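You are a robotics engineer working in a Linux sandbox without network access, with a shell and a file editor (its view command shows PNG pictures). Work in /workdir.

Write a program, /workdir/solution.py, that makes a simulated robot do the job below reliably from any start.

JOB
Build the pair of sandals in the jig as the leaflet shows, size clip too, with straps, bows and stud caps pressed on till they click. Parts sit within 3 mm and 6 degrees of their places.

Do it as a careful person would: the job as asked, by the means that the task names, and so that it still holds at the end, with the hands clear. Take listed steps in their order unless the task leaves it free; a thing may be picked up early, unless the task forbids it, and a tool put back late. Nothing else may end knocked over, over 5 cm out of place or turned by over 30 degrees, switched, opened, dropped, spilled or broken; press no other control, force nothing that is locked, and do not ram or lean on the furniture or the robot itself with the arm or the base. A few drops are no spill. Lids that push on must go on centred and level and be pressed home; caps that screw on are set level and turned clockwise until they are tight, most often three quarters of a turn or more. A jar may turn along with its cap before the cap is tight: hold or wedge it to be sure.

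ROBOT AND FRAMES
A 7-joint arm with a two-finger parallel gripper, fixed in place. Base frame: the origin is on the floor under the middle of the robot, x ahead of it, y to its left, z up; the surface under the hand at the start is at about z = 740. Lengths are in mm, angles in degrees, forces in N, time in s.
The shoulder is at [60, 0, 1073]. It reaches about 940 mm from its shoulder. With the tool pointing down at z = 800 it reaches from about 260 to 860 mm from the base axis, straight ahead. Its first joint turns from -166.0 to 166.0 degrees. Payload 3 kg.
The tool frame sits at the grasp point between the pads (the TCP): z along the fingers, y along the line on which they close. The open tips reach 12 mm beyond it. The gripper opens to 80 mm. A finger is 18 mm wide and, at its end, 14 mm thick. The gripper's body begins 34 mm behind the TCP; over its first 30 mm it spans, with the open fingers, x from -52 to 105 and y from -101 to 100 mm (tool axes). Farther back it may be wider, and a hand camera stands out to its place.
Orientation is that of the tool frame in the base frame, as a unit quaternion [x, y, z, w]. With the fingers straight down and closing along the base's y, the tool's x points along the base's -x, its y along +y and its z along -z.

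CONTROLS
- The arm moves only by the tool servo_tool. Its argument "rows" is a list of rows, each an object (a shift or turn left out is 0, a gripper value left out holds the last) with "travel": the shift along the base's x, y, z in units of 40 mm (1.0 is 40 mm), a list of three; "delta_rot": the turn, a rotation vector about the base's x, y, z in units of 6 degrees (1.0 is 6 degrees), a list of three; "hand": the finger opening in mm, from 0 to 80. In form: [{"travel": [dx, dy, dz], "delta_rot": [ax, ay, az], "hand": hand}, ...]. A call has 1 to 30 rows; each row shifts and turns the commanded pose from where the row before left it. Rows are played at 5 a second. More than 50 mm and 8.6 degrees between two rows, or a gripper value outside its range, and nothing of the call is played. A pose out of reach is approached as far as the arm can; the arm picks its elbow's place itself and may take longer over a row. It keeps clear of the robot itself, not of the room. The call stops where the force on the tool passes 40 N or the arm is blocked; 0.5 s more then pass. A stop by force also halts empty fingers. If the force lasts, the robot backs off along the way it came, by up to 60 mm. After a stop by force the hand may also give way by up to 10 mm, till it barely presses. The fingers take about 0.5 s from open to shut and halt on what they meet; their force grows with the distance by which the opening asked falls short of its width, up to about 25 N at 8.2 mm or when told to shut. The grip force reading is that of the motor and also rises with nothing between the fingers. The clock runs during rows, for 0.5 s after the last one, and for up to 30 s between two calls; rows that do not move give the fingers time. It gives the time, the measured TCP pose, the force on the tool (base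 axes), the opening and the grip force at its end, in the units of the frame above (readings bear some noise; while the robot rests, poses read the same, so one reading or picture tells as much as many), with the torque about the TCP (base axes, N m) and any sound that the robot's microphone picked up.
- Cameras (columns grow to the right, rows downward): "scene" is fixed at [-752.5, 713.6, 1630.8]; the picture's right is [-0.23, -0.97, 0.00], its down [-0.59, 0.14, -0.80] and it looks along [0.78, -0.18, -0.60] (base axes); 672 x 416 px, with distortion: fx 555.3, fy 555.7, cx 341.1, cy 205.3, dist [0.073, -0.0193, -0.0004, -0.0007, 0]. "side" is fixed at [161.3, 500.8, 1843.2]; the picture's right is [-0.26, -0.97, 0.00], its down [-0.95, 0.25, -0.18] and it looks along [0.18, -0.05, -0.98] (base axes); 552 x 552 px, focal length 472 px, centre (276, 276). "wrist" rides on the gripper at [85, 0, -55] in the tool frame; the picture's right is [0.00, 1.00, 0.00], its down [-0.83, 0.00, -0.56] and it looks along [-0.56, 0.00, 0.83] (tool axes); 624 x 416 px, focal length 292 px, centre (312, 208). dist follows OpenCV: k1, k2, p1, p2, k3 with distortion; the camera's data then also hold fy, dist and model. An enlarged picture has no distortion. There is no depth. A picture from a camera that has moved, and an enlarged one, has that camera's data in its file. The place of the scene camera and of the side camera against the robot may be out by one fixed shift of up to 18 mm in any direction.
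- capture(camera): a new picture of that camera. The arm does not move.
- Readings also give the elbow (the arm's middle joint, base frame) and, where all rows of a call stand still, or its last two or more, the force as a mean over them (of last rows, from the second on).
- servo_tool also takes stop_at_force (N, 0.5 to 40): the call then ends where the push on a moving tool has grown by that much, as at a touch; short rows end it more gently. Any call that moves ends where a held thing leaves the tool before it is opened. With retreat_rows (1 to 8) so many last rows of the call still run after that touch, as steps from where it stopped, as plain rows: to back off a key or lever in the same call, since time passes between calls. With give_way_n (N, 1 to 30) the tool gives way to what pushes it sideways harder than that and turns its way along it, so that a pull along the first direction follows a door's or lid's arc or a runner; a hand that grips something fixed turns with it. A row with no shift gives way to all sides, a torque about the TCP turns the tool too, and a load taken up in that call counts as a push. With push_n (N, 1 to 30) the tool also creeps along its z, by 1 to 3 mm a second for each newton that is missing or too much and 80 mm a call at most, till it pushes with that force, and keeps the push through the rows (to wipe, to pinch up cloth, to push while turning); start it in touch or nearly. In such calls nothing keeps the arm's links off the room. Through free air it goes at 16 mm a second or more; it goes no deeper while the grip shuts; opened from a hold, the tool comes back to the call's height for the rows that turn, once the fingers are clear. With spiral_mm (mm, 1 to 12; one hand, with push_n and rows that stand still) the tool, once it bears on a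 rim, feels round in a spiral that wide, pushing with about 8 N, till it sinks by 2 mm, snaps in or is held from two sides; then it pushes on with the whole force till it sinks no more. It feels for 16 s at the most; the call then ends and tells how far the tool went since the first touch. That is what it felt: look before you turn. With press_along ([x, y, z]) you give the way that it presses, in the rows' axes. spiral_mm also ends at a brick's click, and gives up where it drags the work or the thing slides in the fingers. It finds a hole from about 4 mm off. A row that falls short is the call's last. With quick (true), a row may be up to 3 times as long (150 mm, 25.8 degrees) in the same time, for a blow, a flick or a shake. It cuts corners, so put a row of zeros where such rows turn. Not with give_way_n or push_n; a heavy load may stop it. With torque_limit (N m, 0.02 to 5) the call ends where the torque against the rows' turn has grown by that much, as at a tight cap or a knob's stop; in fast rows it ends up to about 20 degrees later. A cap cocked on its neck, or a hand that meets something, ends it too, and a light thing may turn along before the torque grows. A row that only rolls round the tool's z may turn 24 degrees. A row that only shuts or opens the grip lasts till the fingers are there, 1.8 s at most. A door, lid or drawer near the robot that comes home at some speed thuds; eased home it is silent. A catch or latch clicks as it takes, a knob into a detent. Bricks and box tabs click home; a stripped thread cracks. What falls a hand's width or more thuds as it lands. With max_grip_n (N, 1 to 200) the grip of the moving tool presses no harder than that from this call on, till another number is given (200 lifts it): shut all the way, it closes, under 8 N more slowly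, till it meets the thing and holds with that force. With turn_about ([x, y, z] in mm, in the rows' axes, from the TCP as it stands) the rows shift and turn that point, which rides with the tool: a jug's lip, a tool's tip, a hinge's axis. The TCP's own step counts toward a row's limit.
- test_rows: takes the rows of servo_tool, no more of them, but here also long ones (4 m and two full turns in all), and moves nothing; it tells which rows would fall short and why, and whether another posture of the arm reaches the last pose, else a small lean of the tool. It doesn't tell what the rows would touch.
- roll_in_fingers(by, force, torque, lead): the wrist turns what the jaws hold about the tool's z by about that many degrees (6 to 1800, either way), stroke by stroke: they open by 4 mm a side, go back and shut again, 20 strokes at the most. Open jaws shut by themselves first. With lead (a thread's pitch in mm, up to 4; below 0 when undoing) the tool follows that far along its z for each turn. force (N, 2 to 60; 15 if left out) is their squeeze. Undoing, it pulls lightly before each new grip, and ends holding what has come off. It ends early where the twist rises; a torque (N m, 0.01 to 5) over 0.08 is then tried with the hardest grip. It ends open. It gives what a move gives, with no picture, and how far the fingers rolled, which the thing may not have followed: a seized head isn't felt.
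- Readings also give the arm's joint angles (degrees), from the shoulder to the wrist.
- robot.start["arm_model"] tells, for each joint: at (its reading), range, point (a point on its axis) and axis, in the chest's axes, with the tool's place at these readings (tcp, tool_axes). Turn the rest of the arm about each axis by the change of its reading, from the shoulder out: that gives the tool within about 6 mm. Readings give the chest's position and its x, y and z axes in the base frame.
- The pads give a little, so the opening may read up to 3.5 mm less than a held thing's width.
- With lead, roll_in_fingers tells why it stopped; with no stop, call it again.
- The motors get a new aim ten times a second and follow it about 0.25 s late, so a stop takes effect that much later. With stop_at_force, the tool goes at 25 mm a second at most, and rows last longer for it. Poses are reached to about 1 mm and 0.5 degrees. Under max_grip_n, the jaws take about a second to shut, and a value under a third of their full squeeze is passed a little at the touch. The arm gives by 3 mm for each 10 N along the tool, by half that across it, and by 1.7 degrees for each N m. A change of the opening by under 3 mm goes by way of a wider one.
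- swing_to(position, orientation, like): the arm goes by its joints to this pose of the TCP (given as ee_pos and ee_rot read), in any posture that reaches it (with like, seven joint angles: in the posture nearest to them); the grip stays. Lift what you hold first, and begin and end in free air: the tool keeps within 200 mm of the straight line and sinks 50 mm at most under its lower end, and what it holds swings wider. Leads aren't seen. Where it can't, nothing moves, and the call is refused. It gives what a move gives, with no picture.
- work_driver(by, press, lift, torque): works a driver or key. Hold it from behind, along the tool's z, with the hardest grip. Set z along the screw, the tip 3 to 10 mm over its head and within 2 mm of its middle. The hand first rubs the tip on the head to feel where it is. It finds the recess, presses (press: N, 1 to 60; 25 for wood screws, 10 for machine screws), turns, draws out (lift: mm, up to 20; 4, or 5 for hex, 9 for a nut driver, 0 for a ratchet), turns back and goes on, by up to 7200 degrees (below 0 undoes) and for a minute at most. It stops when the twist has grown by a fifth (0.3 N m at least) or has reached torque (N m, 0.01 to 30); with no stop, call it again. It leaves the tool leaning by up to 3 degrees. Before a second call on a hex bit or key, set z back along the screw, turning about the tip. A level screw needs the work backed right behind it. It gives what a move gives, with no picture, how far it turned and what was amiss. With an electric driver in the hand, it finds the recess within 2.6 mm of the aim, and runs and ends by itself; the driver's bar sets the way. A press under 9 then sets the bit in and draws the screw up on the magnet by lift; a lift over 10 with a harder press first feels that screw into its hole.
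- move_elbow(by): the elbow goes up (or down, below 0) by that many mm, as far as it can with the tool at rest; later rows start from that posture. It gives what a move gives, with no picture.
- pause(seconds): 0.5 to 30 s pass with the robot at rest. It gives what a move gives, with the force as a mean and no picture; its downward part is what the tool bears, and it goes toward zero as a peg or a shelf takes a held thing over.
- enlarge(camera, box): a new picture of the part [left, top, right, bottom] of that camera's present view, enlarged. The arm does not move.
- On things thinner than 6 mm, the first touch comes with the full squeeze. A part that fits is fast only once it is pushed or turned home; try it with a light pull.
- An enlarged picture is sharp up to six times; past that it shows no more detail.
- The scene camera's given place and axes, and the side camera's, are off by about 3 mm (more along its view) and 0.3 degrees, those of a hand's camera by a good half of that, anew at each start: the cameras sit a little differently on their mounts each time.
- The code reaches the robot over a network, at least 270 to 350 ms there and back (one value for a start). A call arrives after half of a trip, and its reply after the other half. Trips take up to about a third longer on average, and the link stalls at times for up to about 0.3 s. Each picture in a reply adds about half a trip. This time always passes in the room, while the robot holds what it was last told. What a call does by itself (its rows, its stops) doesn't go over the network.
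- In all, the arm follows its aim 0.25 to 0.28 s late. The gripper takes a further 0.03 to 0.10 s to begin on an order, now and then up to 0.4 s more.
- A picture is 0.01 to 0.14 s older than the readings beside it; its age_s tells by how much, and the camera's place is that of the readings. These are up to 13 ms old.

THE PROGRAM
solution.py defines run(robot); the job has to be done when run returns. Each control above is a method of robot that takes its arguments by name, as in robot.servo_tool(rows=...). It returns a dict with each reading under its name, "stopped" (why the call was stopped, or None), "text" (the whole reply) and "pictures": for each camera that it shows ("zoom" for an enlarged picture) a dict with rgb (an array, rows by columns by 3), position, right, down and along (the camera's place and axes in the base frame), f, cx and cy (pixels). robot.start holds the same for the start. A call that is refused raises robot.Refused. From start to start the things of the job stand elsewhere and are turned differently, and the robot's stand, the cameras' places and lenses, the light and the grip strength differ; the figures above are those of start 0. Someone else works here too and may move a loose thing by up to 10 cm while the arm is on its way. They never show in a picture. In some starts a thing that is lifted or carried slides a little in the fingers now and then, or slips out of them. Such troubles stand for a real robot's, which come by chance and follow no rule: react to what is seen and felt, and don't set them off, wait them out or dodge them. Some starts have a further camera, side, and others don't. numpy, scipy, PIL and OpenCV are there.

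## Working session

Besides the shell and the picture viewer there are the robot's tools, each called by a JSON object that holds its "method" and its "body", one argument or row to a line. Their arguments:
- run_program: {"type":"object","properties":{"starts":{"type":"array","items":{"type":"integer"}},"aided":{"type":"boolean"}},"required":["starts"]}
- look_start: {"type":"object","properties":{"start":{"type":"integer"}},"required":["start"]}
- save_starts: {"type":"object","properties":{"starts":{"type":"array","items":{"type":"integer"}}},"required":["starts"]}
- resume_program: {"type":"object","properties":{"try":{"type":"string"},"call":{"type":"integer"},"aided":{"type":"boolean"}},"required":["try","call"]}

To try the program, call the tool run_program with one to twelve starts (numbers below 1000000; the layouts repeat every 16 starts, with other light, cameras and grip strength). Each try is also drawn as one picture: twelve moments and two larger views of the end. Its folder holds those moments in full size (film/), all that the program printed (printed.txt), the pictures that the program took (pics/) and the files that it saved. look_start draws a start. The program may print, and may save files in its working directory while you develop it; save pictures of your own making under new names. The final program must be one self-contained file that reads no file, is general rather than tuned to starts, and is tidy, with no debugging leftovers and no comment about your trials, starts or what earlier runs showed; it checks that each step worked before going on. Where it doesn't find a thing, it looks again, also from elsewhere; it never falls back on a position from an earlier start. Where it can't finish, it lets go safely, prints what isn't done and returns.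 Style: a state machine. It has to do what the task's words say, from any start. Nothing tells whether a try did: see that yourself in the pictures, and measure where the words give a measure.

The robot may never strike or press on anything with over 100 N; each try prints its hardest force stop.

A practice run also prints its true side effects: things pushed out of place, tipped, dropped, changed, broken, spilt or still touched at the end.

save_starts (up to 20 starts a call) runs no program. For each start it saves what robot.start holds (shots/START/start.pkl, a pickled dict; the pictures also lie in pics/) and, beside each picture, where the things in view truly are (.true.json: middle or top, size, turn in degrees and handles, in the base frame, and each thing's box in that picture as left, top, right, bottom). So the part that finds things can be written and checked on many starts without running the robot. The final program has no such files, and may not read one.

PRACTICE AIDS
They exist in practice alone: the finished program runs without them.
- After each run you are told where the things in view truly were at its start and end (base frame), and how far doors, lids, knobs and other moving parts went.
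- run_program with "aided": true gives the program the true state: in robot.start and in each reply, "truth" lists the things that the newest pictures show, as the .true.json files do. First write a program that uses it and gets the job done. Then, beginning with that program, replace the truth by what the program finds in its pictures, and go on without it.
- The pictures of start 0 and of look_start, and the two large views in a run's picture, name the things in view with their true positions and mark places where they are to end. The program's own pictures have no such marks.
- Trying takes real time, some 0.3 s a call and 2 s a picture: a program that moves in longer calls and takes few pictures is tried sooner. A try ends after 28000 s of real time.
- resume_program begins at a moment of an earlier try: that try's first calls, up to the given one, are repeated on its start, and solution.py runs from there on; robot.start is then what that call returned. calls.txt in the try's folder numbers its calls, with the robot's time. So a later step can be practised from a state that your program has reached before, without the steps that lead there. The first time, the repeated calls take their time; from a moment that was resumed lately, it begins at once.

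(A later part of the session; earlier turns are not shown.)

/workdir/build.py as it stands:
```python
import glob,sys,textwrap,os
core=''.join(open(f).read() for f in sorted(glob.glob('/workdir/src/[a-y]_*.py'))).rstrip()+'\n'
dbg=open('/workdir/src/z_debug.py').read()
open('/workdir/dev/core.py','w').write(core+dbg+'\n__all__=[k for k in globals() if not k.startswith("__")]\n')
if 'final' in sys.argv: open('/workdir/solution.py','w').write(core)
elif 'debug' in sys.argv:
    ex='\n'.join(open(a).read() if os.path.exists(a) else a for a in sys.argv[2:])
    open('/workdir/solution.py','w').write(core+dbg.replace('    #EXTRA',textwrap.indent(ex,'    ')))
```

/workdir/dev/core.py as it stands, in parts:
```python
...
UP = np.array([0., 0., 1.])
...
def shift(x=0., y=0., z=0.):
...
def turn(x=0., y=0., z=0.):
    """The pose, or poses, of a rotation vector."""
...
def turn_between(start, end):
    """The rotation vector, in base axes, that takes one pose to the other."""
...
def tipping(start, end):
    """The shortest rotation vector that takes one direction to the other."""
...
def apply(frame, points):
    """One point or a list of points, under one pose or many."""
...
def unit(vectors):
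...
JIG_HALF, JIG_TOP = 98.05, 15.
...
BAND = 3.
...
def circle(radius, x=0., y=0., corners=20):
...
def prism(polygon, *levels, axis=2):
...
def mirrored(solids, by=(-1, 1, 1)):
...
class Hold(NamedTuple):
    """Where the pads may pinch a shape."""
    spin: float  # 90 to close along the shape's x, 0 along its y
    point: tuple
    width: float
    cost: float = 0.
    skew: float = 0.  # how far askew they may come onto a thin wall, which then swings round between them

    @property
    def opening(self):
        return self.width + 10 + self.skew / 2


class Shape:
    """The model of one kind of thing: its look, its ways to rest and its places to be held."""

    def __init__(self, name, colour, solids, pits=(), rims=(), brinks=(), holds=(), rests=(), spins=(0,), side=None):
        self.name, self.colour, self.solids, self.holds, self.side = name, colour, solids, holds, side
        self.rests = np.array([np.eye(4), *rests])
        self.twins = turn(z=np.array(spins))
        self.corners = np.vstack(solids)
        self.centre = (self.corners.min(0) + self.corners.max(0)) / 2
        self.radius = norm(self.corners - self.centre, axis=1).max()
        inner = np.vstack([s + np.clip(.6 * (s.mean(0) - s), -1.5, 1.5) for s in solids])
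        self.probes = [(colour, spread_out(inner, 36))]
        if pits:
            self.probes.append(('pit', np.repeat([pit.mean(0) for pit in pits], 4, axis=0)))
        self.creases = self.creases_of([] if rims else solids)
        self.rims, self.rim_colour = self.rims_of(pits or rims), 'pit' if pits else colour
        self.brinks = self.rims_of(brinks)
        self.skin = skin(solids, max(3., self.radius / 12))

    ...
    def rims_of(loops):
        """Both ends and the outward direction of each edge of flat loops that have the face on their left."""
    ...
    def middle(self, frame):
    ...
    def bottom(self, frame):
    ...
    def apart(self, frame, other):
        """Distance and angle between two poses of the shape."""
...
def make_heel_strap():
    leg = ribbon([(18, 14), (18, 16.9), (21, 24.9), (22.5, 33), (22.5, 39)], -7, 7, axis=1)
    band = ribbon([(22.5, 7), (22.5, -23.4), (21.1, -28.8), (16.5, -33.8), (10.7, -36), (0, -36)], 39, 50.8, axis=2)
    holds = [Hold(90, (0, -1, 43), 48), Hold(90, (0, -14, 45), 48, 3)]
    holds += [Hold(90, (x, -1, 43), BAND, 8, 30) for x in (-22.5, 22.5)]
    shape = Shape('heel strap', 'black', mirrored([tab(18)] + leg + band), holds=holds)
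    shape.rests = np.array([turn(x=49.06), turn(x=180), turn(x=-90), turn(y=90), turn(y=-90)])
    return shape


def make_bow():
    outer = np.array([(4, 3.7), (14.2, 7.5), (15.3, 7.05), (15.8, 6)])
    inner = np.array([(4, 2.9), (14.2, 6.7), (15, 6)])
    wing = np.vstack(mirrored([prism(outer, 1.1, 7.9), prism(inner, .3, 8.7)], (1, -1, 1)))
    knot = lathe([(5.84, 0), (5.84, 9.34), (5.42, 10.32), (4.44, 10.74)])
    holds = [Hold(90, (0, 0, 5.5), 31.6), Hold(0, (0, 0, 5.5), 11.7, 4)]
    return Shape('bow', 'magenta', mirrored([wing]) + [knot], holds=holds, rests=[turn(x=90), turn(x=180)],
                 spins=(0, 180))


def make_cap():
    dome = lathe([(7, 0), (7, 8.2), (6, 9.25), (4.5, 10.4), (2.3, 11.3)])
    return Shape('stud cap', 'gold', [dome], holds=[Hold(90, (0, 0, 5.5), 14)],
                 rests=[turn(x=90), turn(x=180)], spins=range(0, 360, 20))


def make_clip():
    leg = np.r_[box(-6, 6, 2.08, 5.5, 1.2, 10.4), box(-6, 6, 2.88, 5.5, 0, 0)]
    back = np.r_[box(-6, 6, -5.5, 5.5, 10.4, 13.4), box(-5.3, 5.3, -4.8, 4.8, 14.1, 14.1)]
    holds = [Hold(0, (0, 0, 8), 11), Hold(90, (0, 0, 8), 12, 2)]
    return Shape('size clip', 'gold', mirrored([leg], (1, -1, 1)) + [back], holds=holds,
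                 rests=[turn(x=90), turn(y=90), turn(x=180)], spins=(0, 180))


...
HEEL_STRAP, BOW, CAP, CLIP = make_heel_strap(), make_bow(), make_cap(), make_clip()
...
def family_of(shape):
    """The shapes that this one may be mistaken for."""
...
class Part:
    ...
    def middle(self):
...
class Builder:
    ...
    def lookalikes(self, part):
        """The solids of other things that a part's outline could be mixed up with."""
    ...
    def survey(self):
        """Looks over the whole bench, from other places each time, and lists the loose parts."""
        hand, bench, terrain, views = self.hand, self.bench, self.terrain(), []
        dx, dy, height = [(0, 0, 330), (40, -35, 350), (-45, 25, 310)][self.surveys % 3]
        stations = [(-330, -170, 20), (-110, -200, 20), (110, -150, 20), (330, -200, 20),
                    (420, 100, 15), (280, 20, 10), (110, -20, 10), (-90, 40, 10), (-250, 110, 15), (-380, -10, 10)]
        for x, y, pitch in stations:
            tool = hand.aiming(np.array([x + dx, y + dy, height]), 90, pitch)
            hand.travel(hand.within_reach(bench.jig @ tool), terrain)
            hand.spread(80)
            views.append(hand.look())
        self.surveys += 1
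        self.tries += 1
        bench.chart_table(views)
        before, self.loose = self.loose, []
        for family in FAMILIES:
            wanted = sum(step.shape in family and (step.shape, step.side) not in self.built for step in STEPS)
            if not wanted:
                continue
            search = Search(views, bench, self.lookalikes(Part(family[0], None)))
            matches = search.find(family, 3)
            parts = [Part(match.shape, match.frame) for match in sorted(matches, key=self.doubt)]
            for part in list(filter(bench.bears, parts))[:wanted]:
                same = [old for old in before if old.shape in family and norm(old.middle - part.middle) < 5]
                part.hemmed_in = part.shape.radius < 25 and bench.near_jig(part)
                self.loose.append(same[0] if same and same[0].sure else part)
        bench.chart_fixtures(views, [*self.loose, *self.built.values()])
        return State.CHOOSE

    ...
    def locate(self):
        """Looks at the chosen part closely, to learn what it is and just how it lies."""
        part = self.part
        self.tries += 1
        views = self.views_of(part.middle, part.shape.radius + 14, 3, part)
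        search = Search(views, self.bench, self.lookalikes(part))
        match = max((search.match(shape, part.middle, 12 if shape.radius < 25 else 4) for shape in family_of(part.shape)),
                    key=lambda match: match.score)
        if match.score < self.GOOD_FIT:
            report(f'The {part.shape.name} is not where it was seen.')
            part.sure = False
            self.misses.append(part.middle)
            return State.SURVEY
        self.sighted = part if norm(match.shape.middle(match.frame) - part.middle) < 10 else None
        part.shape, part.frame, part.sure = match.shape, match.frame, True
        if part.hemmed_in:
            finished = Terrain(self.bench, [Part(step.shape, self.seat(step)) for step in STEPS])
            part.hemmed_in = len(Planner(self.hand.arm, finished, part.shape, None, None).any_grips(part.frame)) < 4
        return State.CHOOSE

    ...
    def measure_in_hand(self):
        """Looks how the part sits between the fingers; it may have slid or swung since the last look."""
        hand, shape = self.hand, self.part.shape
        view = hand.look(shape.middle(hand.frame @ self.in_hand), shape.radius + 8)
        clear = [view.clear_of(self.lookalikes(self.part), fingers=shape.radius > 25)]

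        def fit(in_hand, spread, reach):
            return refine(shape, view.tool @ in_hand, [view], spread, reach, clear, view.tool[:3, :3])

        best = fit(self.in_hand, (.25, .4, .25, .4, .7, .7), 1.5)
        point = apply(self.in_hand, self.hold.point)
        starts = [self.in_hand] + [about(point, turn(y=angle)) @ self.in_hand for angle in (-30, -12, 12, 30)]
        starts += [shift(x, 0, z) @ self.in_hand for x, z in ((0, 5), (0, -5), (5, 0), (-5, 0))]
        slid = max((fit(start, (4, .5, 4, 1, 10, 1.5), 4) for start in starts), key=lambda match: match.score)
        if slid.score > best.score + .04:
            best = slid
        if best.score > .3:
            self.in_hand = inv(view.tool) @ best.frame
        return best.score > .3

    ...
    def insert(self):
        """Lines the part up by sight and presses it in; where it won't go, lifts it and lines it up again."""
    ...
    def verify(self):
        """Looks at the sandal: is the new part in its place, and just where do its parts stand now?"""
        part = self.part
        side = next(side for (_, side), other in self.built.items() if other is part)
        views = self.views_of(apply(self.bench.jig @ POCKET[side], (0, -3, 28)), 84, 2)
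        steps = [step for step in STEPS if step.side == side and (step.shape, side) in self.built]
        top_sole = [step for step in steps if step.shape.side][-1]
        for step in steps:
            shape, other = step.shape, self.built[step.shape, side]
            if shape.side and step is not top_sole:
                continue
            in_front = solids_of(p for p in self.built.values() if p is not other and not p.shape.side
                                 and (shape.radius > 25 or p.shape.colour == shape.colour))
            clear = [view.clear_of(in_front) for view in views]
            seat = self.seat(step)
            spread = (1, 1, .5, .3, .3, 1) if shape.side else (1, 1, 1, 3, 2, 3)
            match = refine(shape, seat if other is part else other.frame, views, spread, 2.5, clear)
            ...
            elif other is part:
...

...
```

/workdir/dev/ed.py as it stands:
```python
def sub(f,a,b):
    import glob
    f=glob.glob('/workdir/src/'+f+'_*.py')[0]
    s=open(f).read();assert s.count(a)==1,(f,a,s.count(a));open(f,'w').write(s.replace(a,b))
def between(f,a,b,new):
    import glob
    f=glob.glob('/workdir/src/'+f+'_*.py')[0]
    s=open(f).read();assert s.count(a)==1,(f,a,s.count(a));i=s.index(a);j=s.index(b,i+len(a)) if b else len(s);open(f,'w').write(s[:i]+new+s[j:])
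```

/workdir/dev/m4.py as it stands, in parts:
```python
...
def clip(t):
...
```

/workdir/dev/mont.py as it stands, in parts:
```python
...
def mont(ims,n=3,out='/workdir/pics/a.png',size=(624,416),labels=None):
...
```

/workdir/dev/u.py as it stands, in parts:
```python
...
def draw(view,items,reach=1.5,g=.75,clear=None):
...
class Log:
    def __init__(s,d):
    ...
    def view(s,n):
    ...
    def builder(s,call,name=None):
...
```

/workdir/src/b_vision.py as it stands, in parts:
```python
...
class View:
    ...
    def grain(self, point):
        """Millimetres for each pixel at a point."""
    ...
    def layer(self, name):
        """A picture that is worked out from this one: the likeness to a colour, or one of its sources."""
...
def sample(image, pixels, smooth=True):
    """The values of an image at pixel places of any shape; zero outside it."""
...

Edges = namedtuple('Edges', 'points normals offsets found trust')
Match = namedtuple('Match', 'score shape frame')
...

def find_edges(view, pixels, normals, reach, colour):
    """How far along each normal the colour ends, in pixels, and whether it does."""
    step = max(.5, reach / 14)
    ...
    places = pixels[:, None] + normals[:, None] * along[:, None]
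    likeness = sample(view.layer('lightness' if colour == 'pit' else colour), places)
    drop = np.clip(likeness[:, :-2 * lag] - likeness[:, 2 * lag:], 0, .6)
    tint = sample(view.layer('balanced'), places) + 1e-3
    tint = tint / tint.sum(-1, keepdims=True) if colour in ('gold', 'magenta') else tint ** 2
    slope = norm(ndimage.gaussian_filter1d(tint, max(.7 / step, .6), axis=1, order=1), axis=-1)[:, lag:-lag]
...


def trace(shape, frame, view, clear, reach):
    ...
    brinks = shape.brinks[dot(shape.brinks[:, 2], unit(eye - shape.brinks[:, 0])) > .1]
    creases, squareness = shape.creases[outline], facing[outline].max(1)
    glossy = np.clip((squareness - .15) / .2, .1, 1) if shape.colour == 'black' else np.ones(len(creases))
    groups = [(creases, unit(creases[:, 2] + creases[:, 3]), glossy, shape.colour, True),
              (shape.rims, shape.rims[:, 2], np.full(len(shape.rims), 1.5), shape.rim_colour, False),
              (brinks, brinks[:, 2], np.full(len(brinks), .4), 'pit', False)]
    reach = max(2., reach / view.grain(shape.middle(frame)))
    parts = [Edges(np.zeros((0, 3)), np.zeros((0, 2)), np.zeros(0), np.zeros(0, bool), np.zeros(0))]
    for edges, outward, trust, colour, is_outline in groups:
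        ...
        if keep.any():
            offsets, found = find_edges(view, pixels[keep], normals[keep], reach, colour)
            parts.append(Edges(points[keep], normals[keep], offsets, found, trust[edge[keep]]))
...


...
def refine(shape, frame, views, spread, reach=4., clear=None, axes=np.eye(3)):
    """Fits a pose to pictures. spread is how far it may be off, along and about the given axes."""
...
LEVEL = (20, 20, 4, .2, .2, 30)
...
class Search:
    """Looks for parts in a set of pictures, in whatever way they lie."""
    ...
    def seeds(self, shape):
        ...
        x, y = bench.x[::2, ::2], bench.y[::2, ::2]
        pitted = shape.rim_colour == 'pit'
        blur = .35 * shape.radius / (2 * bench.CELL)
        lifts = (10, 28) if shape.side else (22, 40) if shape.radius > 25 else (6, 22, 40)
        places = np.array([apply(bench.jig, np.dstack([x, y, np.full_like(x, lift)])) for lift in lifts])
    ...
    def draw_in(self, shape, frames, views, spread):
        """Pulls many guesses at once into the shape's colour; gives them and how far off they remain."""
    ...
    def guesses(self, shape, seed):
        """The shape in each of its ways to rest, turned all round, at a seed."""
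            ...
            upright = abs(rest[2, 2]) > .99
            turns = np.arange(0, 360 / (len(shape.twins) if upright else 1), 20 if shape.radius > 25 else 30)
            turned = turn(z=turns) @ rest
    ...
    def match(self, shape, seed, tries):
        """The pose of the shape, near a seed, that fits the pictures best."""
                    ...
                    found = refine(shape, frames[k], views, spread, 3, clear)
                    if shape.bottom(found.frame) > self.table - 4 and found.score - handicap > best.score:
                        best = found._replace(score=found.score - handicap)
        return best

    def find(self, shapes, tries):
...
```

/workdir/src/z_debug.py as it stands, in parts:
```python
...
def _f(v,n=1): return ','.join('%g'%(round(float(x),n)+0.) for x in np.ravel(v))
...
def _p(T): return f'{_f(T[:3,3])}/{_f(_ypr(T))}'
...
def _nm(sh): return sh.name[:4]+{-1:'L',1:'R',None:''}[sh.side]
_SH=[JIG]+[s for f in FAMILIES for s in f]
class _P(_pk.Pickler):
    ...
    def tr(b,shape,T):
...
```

View /workdir/pics/a.png

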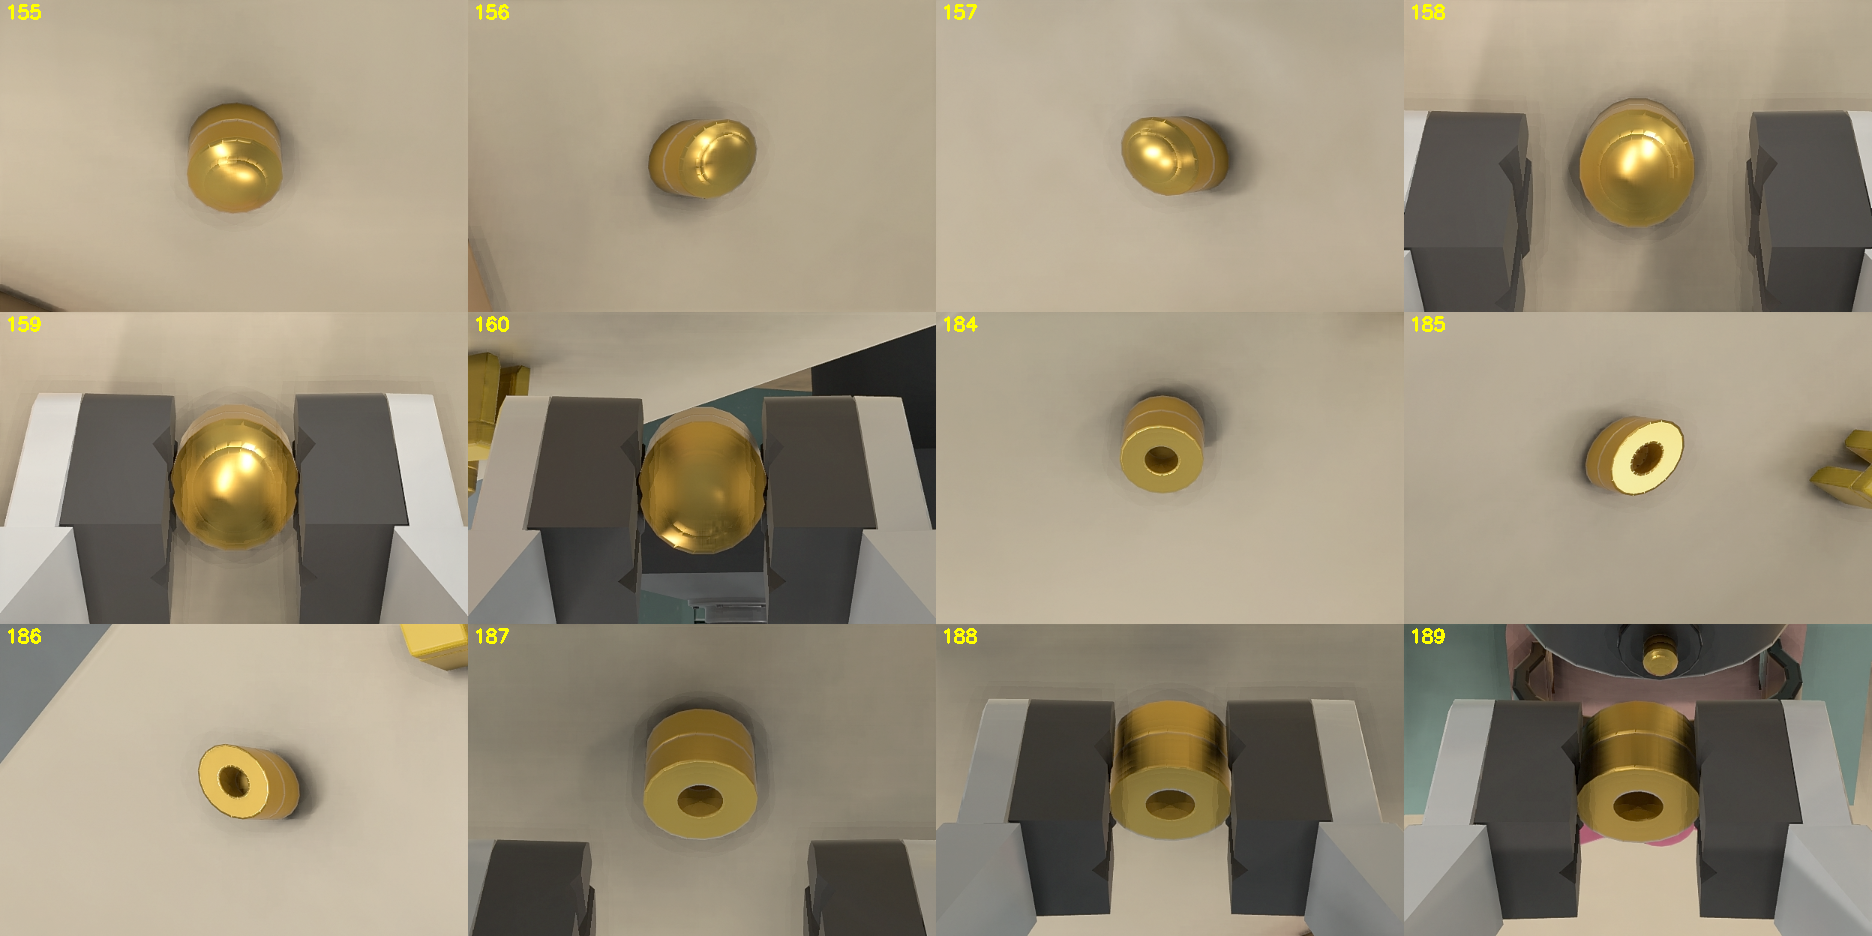

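```bash
cd /workdir; cat > dev/t_ih.py <<'E'
from u import *
for run in sys.argv[1:]:
    L=Log(run); print('==',run); prev=None
    for e in L.E:
        if e['kind']=='state': st=e
        if e['kind']!='inhand': continue
        sh=_SH[e['shape']]; raw=L.raw[e['view']]; v=L.view(e['view'])
        if not raw['truth']: continue
        c=sh.middle(v.tool@e['after'])-st['offset']; t=min(raw['truth'],key=lambda t:norm(t['centre']-c)+1000*(sh.name not in t['name']))
        tc=apply(inv(v.tool),t['centre']+st['offset'])
        if sh is CAP and run.endswith('6') and e['view']>160: continue
        first=prev is None or not np.allclose(prev,e['before']); prev=e['after']
        if first: t0=sh.middle(e['before']); print(f"\n{_nm(sh)}",end='')
        print(f" | v{e['view']} T {_f(tc-t0)} F {_f(sh.middle(e['after'])-t0)} p{turn_between(e['before'],e['after'])[1]:.0f}",end='')
E
python3 dev/t_ih.py 015_start6 015_start15 | cut -c1-230; python3 - <<'E'
import sys;sys.path.insert(0,'/workdir/dev')
from u import *
L=Log('015_start6');print(L.raw[151]['truth'][:2])
E
```

```text
== 015_start6

heel | v24 T 0.6,-0.8,0.8 F 0.2,-0.2,-0.1 p-0 | v25 T 0.1,-0.3,-0.2 F 0.4,-0.3,-0.2 p0
outsL | v30 T -0.4,-0.4,-0.4 F -0.1,-0.2,-0.2 p-0 | v31 T -0.7,-0.6,-0.5 F -0.1,-0.2,-0.2 p-0
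outsR | v38 T -0.2,0.2,0.1 F 0.1,0,0.1 p-0 | v39 T -0.7,0.1,-0.7 F 0.1,0,0.1 p-0
midsL | v46 T -0.5,0.1,-0.4 F 0.1,-0.5,-0.4 p0 | v47 T -0.6,-0.5,0.4 F 0.2,-0.5,-0.5 p0
midsR | v54 T -0.8,0.3,-0.7 F 0.3,0,-1 p0 | v55 T -0.2,-0.1,-0.9 F 0.3,-0.1,-1 p0
footL | v62 T -0.3,0,-0.1 F 0.3,-0.2,-0.3 p-0 | v63 T -0.1,0.4,0.5 F 0.5,-0.2,-0.5 p0
footR | v70 T 0,0.6,-0.5 F 0.2,0.3,-0.3 p-0 | v71 T -0.6,0.1,0.4 F 0.3,0.4,-0.4 p0
toe  | v81 T 0.2,0.3,-0.4 F 0.1,-0.1,-0.3 p1 | v82 T 0.4,0.4,-0.1 F 0.2,-0.1,-0.4 p0
toe  | v89 T -0.1,0,-1.1 F 0,0.1,-0.3 p0 | v90 T 0.4,-0.4,-0.8 F -0.2,0.1,-0.4 p1
inst | v97 T 0.8,0.2,-0.3 F 0,0,-0.4 p1 | v98 T -0.4,0,-0.4 F 0.1,-0.1,-0.4 p-0
inst | v105 T -0.1,0,0.1 F 0,-0.1,-0.4 p1 | v106 T 0.2,0.4,-0.5 F 0,-0.1,-0.4 p-0
heel | v113 T -0.8,0.6,0.3 F 0,0,0 p-0 | v114 T -0.5,0.4,0.6 F -0.1,0.1,0 p-0
heel | v119 T 0.5,0.2,-0.2 F 0.4,-0.1,-1 p-1 | v120 T 0.2,-0.3,0.1 F 0.5,-0.1,-0.9 p0
heel | v127 T -0.1,0.6,-0.3 F 0.6,0.2,-0.7 p0 | v128 T 0.1,0.5,0 F 0.5,0.3,-0.8 p-0
bow | v135 T 0.6,-0.2,0 F 0,-0.1,-0.2 p-0 | v136 T 0.9,0.3,-0.5 F 1,-0.1,-0.5 p6 | v137 T 0.9,0.3,-0.5 F 1,-0.1,-0.6 p-0 | v138 T 0.6,0.8,-0.6 F 0.7,-0.1,-0.6 p-5
bow | v143 T -0.2,0.2,-0.4 F -0.3,-0.1,0 p0 | v144 T -0.3,-0.1,-0.4 F -0.1,0,-0.1 p1
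bow | v151 T -1.5,0.1,0.3 F -1.9,-0.1,0.5 p1 | v152 T -2.2,0.2,0.7 F -1.7,-0.1,0.5 p-0
stud | v159 T 2.1,0.3,-1.6 F -0.3,-0.1,0.8 p5 | v160 T 1.5,0,-2 F -0.6,-0.1,1.6 p5== 015_start15

outsL | v24 T -0.3,-0.5,-0.8 F 1.2,0.3,0.2 p-1 | v25 T -0.7,-0.8,-0.2 F 1.3,0.4,0.1 p0
outsL | v32 T -0.2,-0.6,-0.6 F 0.3,0.3,0.2 p-1 | v33 T 0.7,-0.3,-0.3 F 0.3,0.3,0.2 p-0
outsR | v40 T 0,0.5,-0.6 F 1.2,0.3,-0.1 p-1 | v41 T -0.5,0.8,-1.2 F 1.3,0.3,-0.2 p0
midsL | v48 T 0.1,-0.6,-0.6 F 0,0.1,-0.5 p0 | v49 T -0.5,-0.7,-0.6 F 0.1,0.1,-0.6 p0
midsR | v56 T -0.5,0.5,0.6 F -0.3,0.4,-0.4 p0 | v57 T -0.1,0.9,28.8 F -0.3,0.4,-0.4 p0 | v58 T -0.1,0.9,28.7 F -0.3,0.4,-0.4 p0
midsR | v73 T -0.5,0.2,0.2 F 0.1,0.5,-0.4 p-0 | v74 T -0.2,0.2,0 F 0.2,0.6,-0.5 p0
footL | v81 T -1,-0.5,0.2 F -0.2,-0.1,-0.3 p-0 | v82 T -0.7,-0.9,-0.2 F -0.2,-0.1,-0.4 p0
footL | v89 T -0.3,-0.8,-0.6 F 0.3,-0.2,-0.7 p-0
footL | v104 T -0.2,0.1,0.5 F 0,-0.1,-0.3 p-0 | v105 T -0.5,-0.2,-0.1 F 0.1,-0.1,-0.4 p0
footL | v112 T -0.2,-0.3,-0.8 F 0,-0.1,-1.7 p-0 | v113 T -0.1,-0.3,-0.8 F 0,-0.1,-1.7 p-0 | v114 T -0.3,-0.4,-1.5 F 0,-0.1,-1.6 p0
footL | v119 T -0.3,-0.5,0.1 F 0,-0.1,-0.3 p0 | v120 T -0.5,0.1,-0.2 F 0.1,-0.1,-0.4 p0
footL | v127 T 0.2,-0.5,-0.8 F 0.1,-0.2,-0.7 p-0 | v128 T -0.3,-0.9,0 F 0.2,-0.2,-0.9 p0
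footR | v135 T 0,0,-0.3 F 0.2,0.5,-0.3 p-0 | v136 T -0.2,-0.1,0.3 F 0.3,0.6,-0.4 p0
toe  | v146 T -0.4,-0.1,0.1 F 0,0.1,-0.2 p1 | v147 T 0,0.6,0 F 0,0.1,-0.2 p0
toe  | v154 T 0.8,0.3,-0.1 F -0.5,0.2,-0.2 p6 | v155 T 0.3,-0.2,0.5 F 0.5,0.4,-2.1 p-11
inst | v162 T -0.7,0.5,-0.6 F -0.3,0.2,-0.5 p1 | v163 T -0.5,-0.4,0.2 F -0.5,0.2,-0.4 p-0
inst | v170 T 0.3,-0.4,-0.5 F -0.2,0.2,-0.6 p1 | v171 T 0.3,-0.4,-0.1 F -0.3,0.2,-0.7 p-1
heel | v178 T -0.1,0.2,0.2 F -0.2,0,-0.2 p0 | v179 T 0.3,0.4,0.2 F -0.2,0.1,-0.2 p0
heel | v184 T 0.6,0.1,-0.6 F 0,0.1,-0.4 p-0 | v185 T -0.1,-0.6,-0.7 F 0,0.2,-0.4 p0
heel | v192 T -0.3,-0.3,-1.3 F 0.2,0.2,-1.3 p1 | v193 T -0.1,-0.4,-1.3 F 0.2,0.2,-1.5 p-0
bow | v204 T 0,-0.7,0.5 F -0.1,0.3,0.3 p0 | v205 T 0.6,0,0.3 F -0.1,0.2,0.5 p0
[{'name': 'rubber outsole', 'centre': [511.0, 464.0, 764.0], 'size': [58.0, 155.0, 24.0], 'yaw': -45.0, 'tilt': 0, 'foot_top_z': [752.0, 776.0]}, {'name': 'cork midsole', 'centre': [511.0, 464.0, 765.0], 'size': [58.0, 155.0, 12.0], 'yaw': -45.0, 'tilt': 0, 'foot_top_z': [759.0, 771.0]}]
```

```bash
cd /workdir; cp -r src src_015; python3 - <<'E'
import sys; sys.path.insert(0,'dev')
from ed import *
sub('a',"""    cost: float = 0.
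    skew: float = 0.""","""    cost: float = 0.
    seats: bool = True  # whether it is firm enough to press the part home
    skew: float = 0.""")
sub('a',"""    def __init__(self, name, colour, solids, pits=(), rims=(), brinks=(), holds=(), rests=(), spins=(0,), side=None):
""","""    def __init__(self, name, colour, solids, pits=(), rims=(), brinks=(), socket=False, holds=(), rests=(), spins=(0,),
                 side=None):
""")
sub('a',"""        self.radius = norm(self.corners - self.centre, axis=1).max()
""","""        self.radius = norm(self.corners - self.centre, axis=1).max()
        self.small = self.radius < 25
""")
sub('a',"""        self.rims, self.rim_colour = self.rims_of(pits or rims), 'pit' if pits else colour
""","""        self.rims = self.rims_of([prism(circle(2.8)[::-1], 0)] if socket else pits or rims)
        self.rim_colour, self.rim_face = colour if rims else 'pit', -UP if socket else UP
""")
sub('a',"Hold(90, (x, -1, 43), BAND, 8, 30)","Hold(90, (x, -1, 43), BAND, 8, False, 30)")
sub('a',"""    return Shape('bow', 'magenta', mirrored([wing]) + [knot], holds=holds, rests=[turn(x=90), turn(x=180)],
                 spins=(0, 180))""","""    holds += [Hold(spin, (0, 0, 5.5), width, 8, False) for spin, width in ((65, 33.7), (115, 33.7), (45, 31.6), (135, 31.6))]
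    return Shape('bow', 'magenta', mirrored([wing]) + [knot], socket=True, holds=holds,
                 rests=[turn(x=90), turn(x=180)], spins=(0, 180))""")
sub('a',"Shape('stud cap', 'gold', [dome], holds=","Shape('stud cap', 'gold', [dome], socket=True, holds=")
sub('a',"""Hold(90, (0, 0, 8), 12, 2)]
""","""Hold(90, (0, 0, 8), 12, 2)]
    holds += [Hold(spin, (0, 0, 8), 16, 8, False) for spin in (47, 133)]
""")
sub('b',"def find_edges(view, pixels, normals, reach, colour):\n    \"\"\"How far along each normal the colour ends, in pixels, and whether it does.\"\"\"",
 "def find_edges(view, pixels, normals, reach, colour, sheen):\n    \"\"\"How far along each normal the colour ends, and whether it does. It may pale over a breadth of sheen pixels.\"\"\"")
sub('b',"""    likeness = sample(view.layer('lightness' if colour == 'pit' else colour), places)
    drop = np.clip(likeness[:, :-2 * lag] - likeness[:, 2 * lag:], 0, .6)
""","""    layer = view.layer('lightness' if colour == 'pit' else colour)
    likeness = [sample(layer, places - normals[:, None] * inward) for inward in np.linspace(0, sheen, 4 if sheen else 1)]
    drop = np.clip(np.max(likeness, 0)[:, :-2 * lag] - likeness[0][:, 2 * lag:], 0, .6)
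""")
sub('b',"if colour in ('gold', 'magenta') else tint ** 2","if colour in SHINY else tint ** 2")
sub('b',"Edges = namedtuple(","SHINY = ('gold', 'magenta')\nEdges = namedtuple(")
sub('b',"""    creases, squareness =""","""    rims = shape.rims[unit(eye - shape.rims[:, 0]) @ shape.rim_face > .2]
    creases, squareness =""")
sub('b',"(shape.rims, shape.rims[:, 2], np.full(len(shape.rims), 1.5), shape.rim_colour, False)","(rims, rims[:, 2], np.full(len(rims), 1.5), shape.rim_colour, False)")
sub('b',"""    reach = max(2., reach / view.grain(shape.middle(frame)))
""","""    grain = view.grain(shape.middle(frame))
    reach = max(2., reach / grain)
""")
sub('b',"find_edges(view, pixels[keep], normals[keep], reach, colour)","find_edges(view, pixels[keep], normals[keep], reach, colour, 2.4 / grain * (colour in SHINY))")
sub('b',"pitted = shape.rim_colour == 'pit'","pitted = len(shape.probes) > 1")
sub('b',"(22, 40) if shape.radius > 25 else (6, 22, 40)","(6, 22, 40) if shape.small else (22, 40)")
sub('b',"20 if shape.radius > 25 else 30","30 if shape.small else 20")
sub('b',"""                    if shape.bottom(found.frame) > self.table - 4 and found.score - handicap > best.score:
                        best = found._replace(score=found.score - handicap)
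        return best
""","""                    score = found.score - handicap - self.unrest(found)
                    if score > best.score:
                        best = found._replace(score=score)
        return best

    def unrest(self, match):
        \"\"\"A handicap for a match that is sunk into the table or, if it is small, hovers.\"\"\"
        lift = match.shape.bottom(match.frame) - self.table
        gap = abs(lift - np.array([0, JIG_TOP, self.bench.RACK_TOP])).min() if match.shape.small else -lift
        slack = .7 + min(view.grain(match.frame[:3, 3]) for view in self.views)
        return 1 if lift < -4 else .08 * np.clip(gap - slack, 0, 2)
""")
sub('e',"part.shape.radius < 25 and bench","part.shape.small and bench")
sub('e',"12 if shape.radius < 25 else 4","12 if shape.small else 4")
sub('e',"fingers=shape.radius > 25","fingers=not shape.small")
sub('e',"(shape.radius > 25 or p.shape","(not shape.small or p.shape")
E
grep -n "25" src/[b-e]*.py | grep radius; python3 build.py
cat > dev/t_loc.py <<'E'
from u import *
# re-run LOCATE on logged small parts
for run in sys.argv[1:]:
    L=Log(run); print('==',run)
    for k,e in enumerate(L.states):
        if e['name']!='LOCATE' or L.states[k+1]['view']-e['view']!=3: continue
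        b=L.builder(e['call'],'LOCATE'); p=b.part
        if not p.shape.small: continue
        V=[L.view(e['view']+i) for i in range(3)]; S=Search(V,b.bench,b.lookalikes(p)); out=[]
        import core; R=[]; r0=core.refine
        def rr(*a,**k): m=r0(*a,**k); R.append(m); return m
        core.refine=rr; t=time.time()
        m=max((S.match(s,p.middle,12) for s in family_of(p.shape)),key=lambda m:m.score); core.refine=r0
        alt=max([x for x in R if x.shape is not m.shape or m.shape.apart(x.frame,m.frame)[1]>25],key=lambda x:x.score-S.unrest(x),default=m)
        c=m.shape.middle(m.frame)-e['offset']; tr=min(L.raw[e['view']+2]['truth'],key=lambda t:norm(t['centre']-c))
        tilt=lambda m:norm(tipping(UP,m.frame[:3,2]))
        print(f"v{e['view']} {_nm(m.shape)} {m.score:.2f} tilt {tilt(m):.0f} lift {m.shape.bottom(m.frame)-b.bench.table:.1f} | alt {_nm(alt.shape)} {alt.score-S.unrest(alt):.2f} t{tilt(alt):.0f} | {tr['name']} d {_f(tr['centre']-c)} tilt {tr['tilt']} {time.time()-t:.0f}s")
E
python3 dev/t_loc.py 015_start6 015_start15 015_start14 2>&1 | uniq -f1 | head -50
```

```text
src/e_machine.py:189:        return not part.shape.side and norm(part.middle - other.middle) < part.shape.radius + other.shape.radius + 25
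== 015_start6
v74 bow 0.69 tilt 0 lift -0.1 | alt bow 0.35 t180 | pink bow d 0.9,0.1,-0.9 tilt 0 0s
v131 bow 0.72 tilt 0 lift -0.4 | alt bow 0.35 t180 | pink bow d 0.8,-0.3,-0.6 tilt 0 0s
v139 bow 0.88 tilt 0 lift -0.3 | alt bow 0.44 t179 | pink bow d -0.3,0.5,-0.7 tilt 0 1s
v147 bow 0.66 tilt 0 lift -0.3 | alt bow 0.31 t178 | pink bow d -0.1,-0.4,-0.7 tilt 0 0s
v155 stud 0.44 tilt 90 lift -1.3 | alt stud 0.43 t90 | gold stud cap d 0.6,0.2,-0.2 tilt 0 2s
v161 stud 0.46 tilt 90 lift -1.0 | alt size 0.43 t90 | size clip d 68,-35.7,0.5 tilt 0 2s
v167 stud 0.77 tilt 15 lift 0.6 | alt stud 0.66 t79 | heel strap d 308.2,-141.4,39.6 tilt 0 1s
v170 stud 0.66 tilt 90 lift -0.1 | alt stud 0.57 t15 | heel strap d 309.1,-139.5,40.5 tilt 0 1s
v173 stud 0.70 tilt 90 lift -0.3 | alt stud 0.58 t92 | gold stud cap d 0.3,-0.6,-0.2 tilt 90 1s
v184 stud 0.64 tilt 178 lift -0.2 | alt stud 0.58 t4 | gold stud cap d 0.3,0.1,-0.2 tilt 180 1s
v195 stud 0.71 tilt 180 lift -0.3 | alt stud 0.59 t2 | gold stud cap d -0.2,-0.2,-0.1 tilt 180 1s
v201 stud 0.77 tilt 90 lift -0.5 | alt stud 0.56 t22 | gold stud cap d 0.2,0.2,-0.3 tilt 90 1s
v209 size 0.77 tilt 47 lift 15.8 | alt size 0.44 t90 | gold stud cap d 11.8,2.7,-19.5 tilt 90 0s
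v212 stud 0.71 tilt 90 lift 0.1 | alt stud 0.56 t13 | heel strap d 309.2,-136.5,40.3 tilt 0 1s
v215 size 0.55 tilt 0 lift 0.0 | alt size 0.52 t86 | size clip d 0.5,0.3,-0.7 tilt 0 1s
v218 stud 0.69 tilt 90 lift -0.1 | alt stud 0.61 t16 | heel strap d 309.4,-136.7,40.5 tilt 0 1s
v221 stud 0.69 tilt 90 lift -0.4 | alt stud 0.64 t15 | heel strap d 309.2,-136.7,40.8 tilt 0 2s
v224 stud 0.73 tilt 88 lift -0.4 | alt stud 0.57 t17 | heel strap d 309.1,-136.5,40.6 tilt 0 1s
v227 stud 0.73 tilt 90 lift -0.1 | alt stud 0.57 t11 | heel strap d 309.2,-136.7,40.5 tilt 0 1s
v230 stud 0.67 tilt 90 lift -0.5 | alt stud 0.65 t20 | heel strap d 309.2,-136.4,40.9 tilt 0 2s
v233 stud 0.69 tilt 88 lift -0.2 | alt stud 0.54 t96 | heel strap d 309.2,-136.5,40.4 tilt 0 2s
v236 stud 0.71 tilt 90 lift -0.5 | alt stud 0.59 t10 | heel strap d 309.4,-136.8,40.8 tilt 0 2s
v239 stud 0.66 tilt 90 lift -0.2 | alt stud 0.65 t19 | heel strap d 309.3,-136.7,40.5 tilt 0 2s
== 015_start15
v139 bow 0.86 tilt 0 lift 0.2 | alt bow 0.50 t180 | pink bow d 0.2,0.3,-0.9 tilt 0 1s
v196 bow 0.74 tilt 0 lift 0.2 | alt bow 0.41 t180 | pink bow d 0.3,0.1,-0.9 tilt 0 1s
v200 bow 0.82 tilt 0 lift 0.4 | alt bow 0.49 t179 | pink bow d -0.7,-0.3,-1.1 tilt 0 0s
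v208 bow 0.00 tilt 0 lift -740.0 | alt bow -1.00 t0 | size clip d 355.1,269.1,741.4 tilt 0 0s
v221 bow 0.71 tilt 0 lift 0.2 | alt bow 0.40 t180 | pink bow d -0.2,0.3,-0.9 tilt 0 0s
v224 bow 0.76 tilt 0 lift 0.2 | alt bow 0.43 t180 | pink bow d -0.3,0.4,-0.9 tilt 0 0s
v227 bow 0.83 tilt 0 lift 0.1 | alt bow 0.44 t180 | pink bow d 0,0.5,-0.8 tilt 0 0s
v230 bow 0.78 tilt 0 lift 0.3 | alt bow 0.45 t179 | pink bow d -0.4,0.3,-1.1 tilt 0 0s
v233 bow 0.83 tilt 0 lift -0.1 | alt bow 0.42 t180 | pink bow d 0,0.3,-0.6 tilt 0 0s
v236 bow 0.87 tilt 0 lift 0.4 | alt bow 0.49 t179 | pink bow d -0.2,0.4,-1.1 tilt 0 0s
v239 bow 0.83 tilt 0 lift -0.0 | alt bow 0.44 t180 | pink bow d -0.3,0.5,-0.6 tilt 0 0s
v242 bow 0.68 tilt 0 lift 0.3 | alt bow 0.38 t180 | pink bow d -0.4,0.7,-1 tilt 0 0s
v245 bow 0.75 tilt 0 lift 0.4 | alt bow 0.42 t180 | pink bow d -0.3,0.5,-1 tilt 0 1s
v248 bow 0.80 tilt 0 lift 0.2 | alt bow 0.44 t179 | pink bow d -0.3,0.3,-0.9 tilt 0 0s
v251 bow 0.77 tilt 0 lift 0.1 | alt bow 0.42 t180 | pink bow d -0.4,0.4,-0.8 tilt 0 0s
v254 bow 0.77 tilt 0 lift 0.0 | alt bow 0.41 t179 | pink bow d -0.3,0.5,-0.8 tilt 0 0s
v257 bow 0.79 tilt 0 lift 0.2 | alt bow 0.44 t180 | pink bow d -0.3,0.3,-0.9 tilt 0 0s
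v260 bow 0.71 tilt 0 lift 0.1 | alt bow 0.38 t180 | pink bow d -0.4,0.4,-0.7 tilt 0 1s
v263 bow 0.83 tilt 0 lift 0.2 | alt bow 0.46 t180 | pink bow d -0.2,0.3,-0.9 tilt 0 0s
v266 bow 0.77 tilt 0 lift 0.0 | alt bow 0.41 t179 | pink bow d -0.2,0.6,-0.7 tilt 0 0s
v269 bow 0.70 tilt 0 lift 0.2 | alt bow 0.39 t180 | pink bow d -0.6,0.5,-0.9 tilt 0 0s
== 015_start14
v74 bow 0.84 tilt 0 lift -0.2 | alt bow 0.42 t180 | pink bow d 0.3,0.3,-0.4 tilt 0 1s
v77 bow 0.90 tilt 0 lift -0.0 | alt bow 0.47 t180 | pink bow d 0.5,0.1,-0.6 tilt 0 0s
v80 size 0.75 tilt 0 lift -0.5 | alt size 0.63 t78 | size clip d 0.4,0.2,0.1 tilt 0 2s
```

```bash
cd /workdir; cat > /tmp/a.py <<'E'
import sys;sys.path.insert(0,'/workdir/dev')
from u import *
L=Log('015_start6'); b=L.builder(560); p=b.part; V=[L.view(i) for i in (155,156,157,158)]
T=shift(*p.middle[:2],b.bench.table); m=refine(CAP,T,V[:3],LEVEL,3); print(m.score,_p(inv(T)@m.frame))
ims=[draw(v,[(CAP,m.frame)],.8)[60:360,160:460] for v in V]
b0=L.builder(554,'LOCATE'); S=Search(V[:3],b0.bench); print(b0.part.middle,p.middle)
F,c=S.draw_in(CAP,S.guesses(CAP,b0.part.middle),V[:3],LEVEL); print(c,CAP.bottom(F)-b.bench.table)
V=[L.view(i) for i in (215,216,217)]; b=L.builder([e for e in L.states if e['view']==215][-1]['call'],'LOCATE'); m=Search(V,b.bench).match(CLIP,b.part.middle,12)
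ims+=[draw(v,[(CLIP,m.frame)],.8)[60:360,160:460] for v in V]
mont(ims,4,size=(450,450))
E
python3 /tmp/a.py
```

```text
0.6977273057329682 0,0,0.1/0.9,0,0
[210.83 496.91 745.58] [210.5  497.11 742.84]
[0.11 0.11 0.11 0.11 0.11 0.11 0.11 0.11 0.11 0.11 0.11 0.11 0.11 0.11] [ 0.19  0.09 -0.5   0.06  0.36 -0.38 -0.12 -0.23 -0.43 -0.34  0.36 -0.26 -0.27 -0.89]
```

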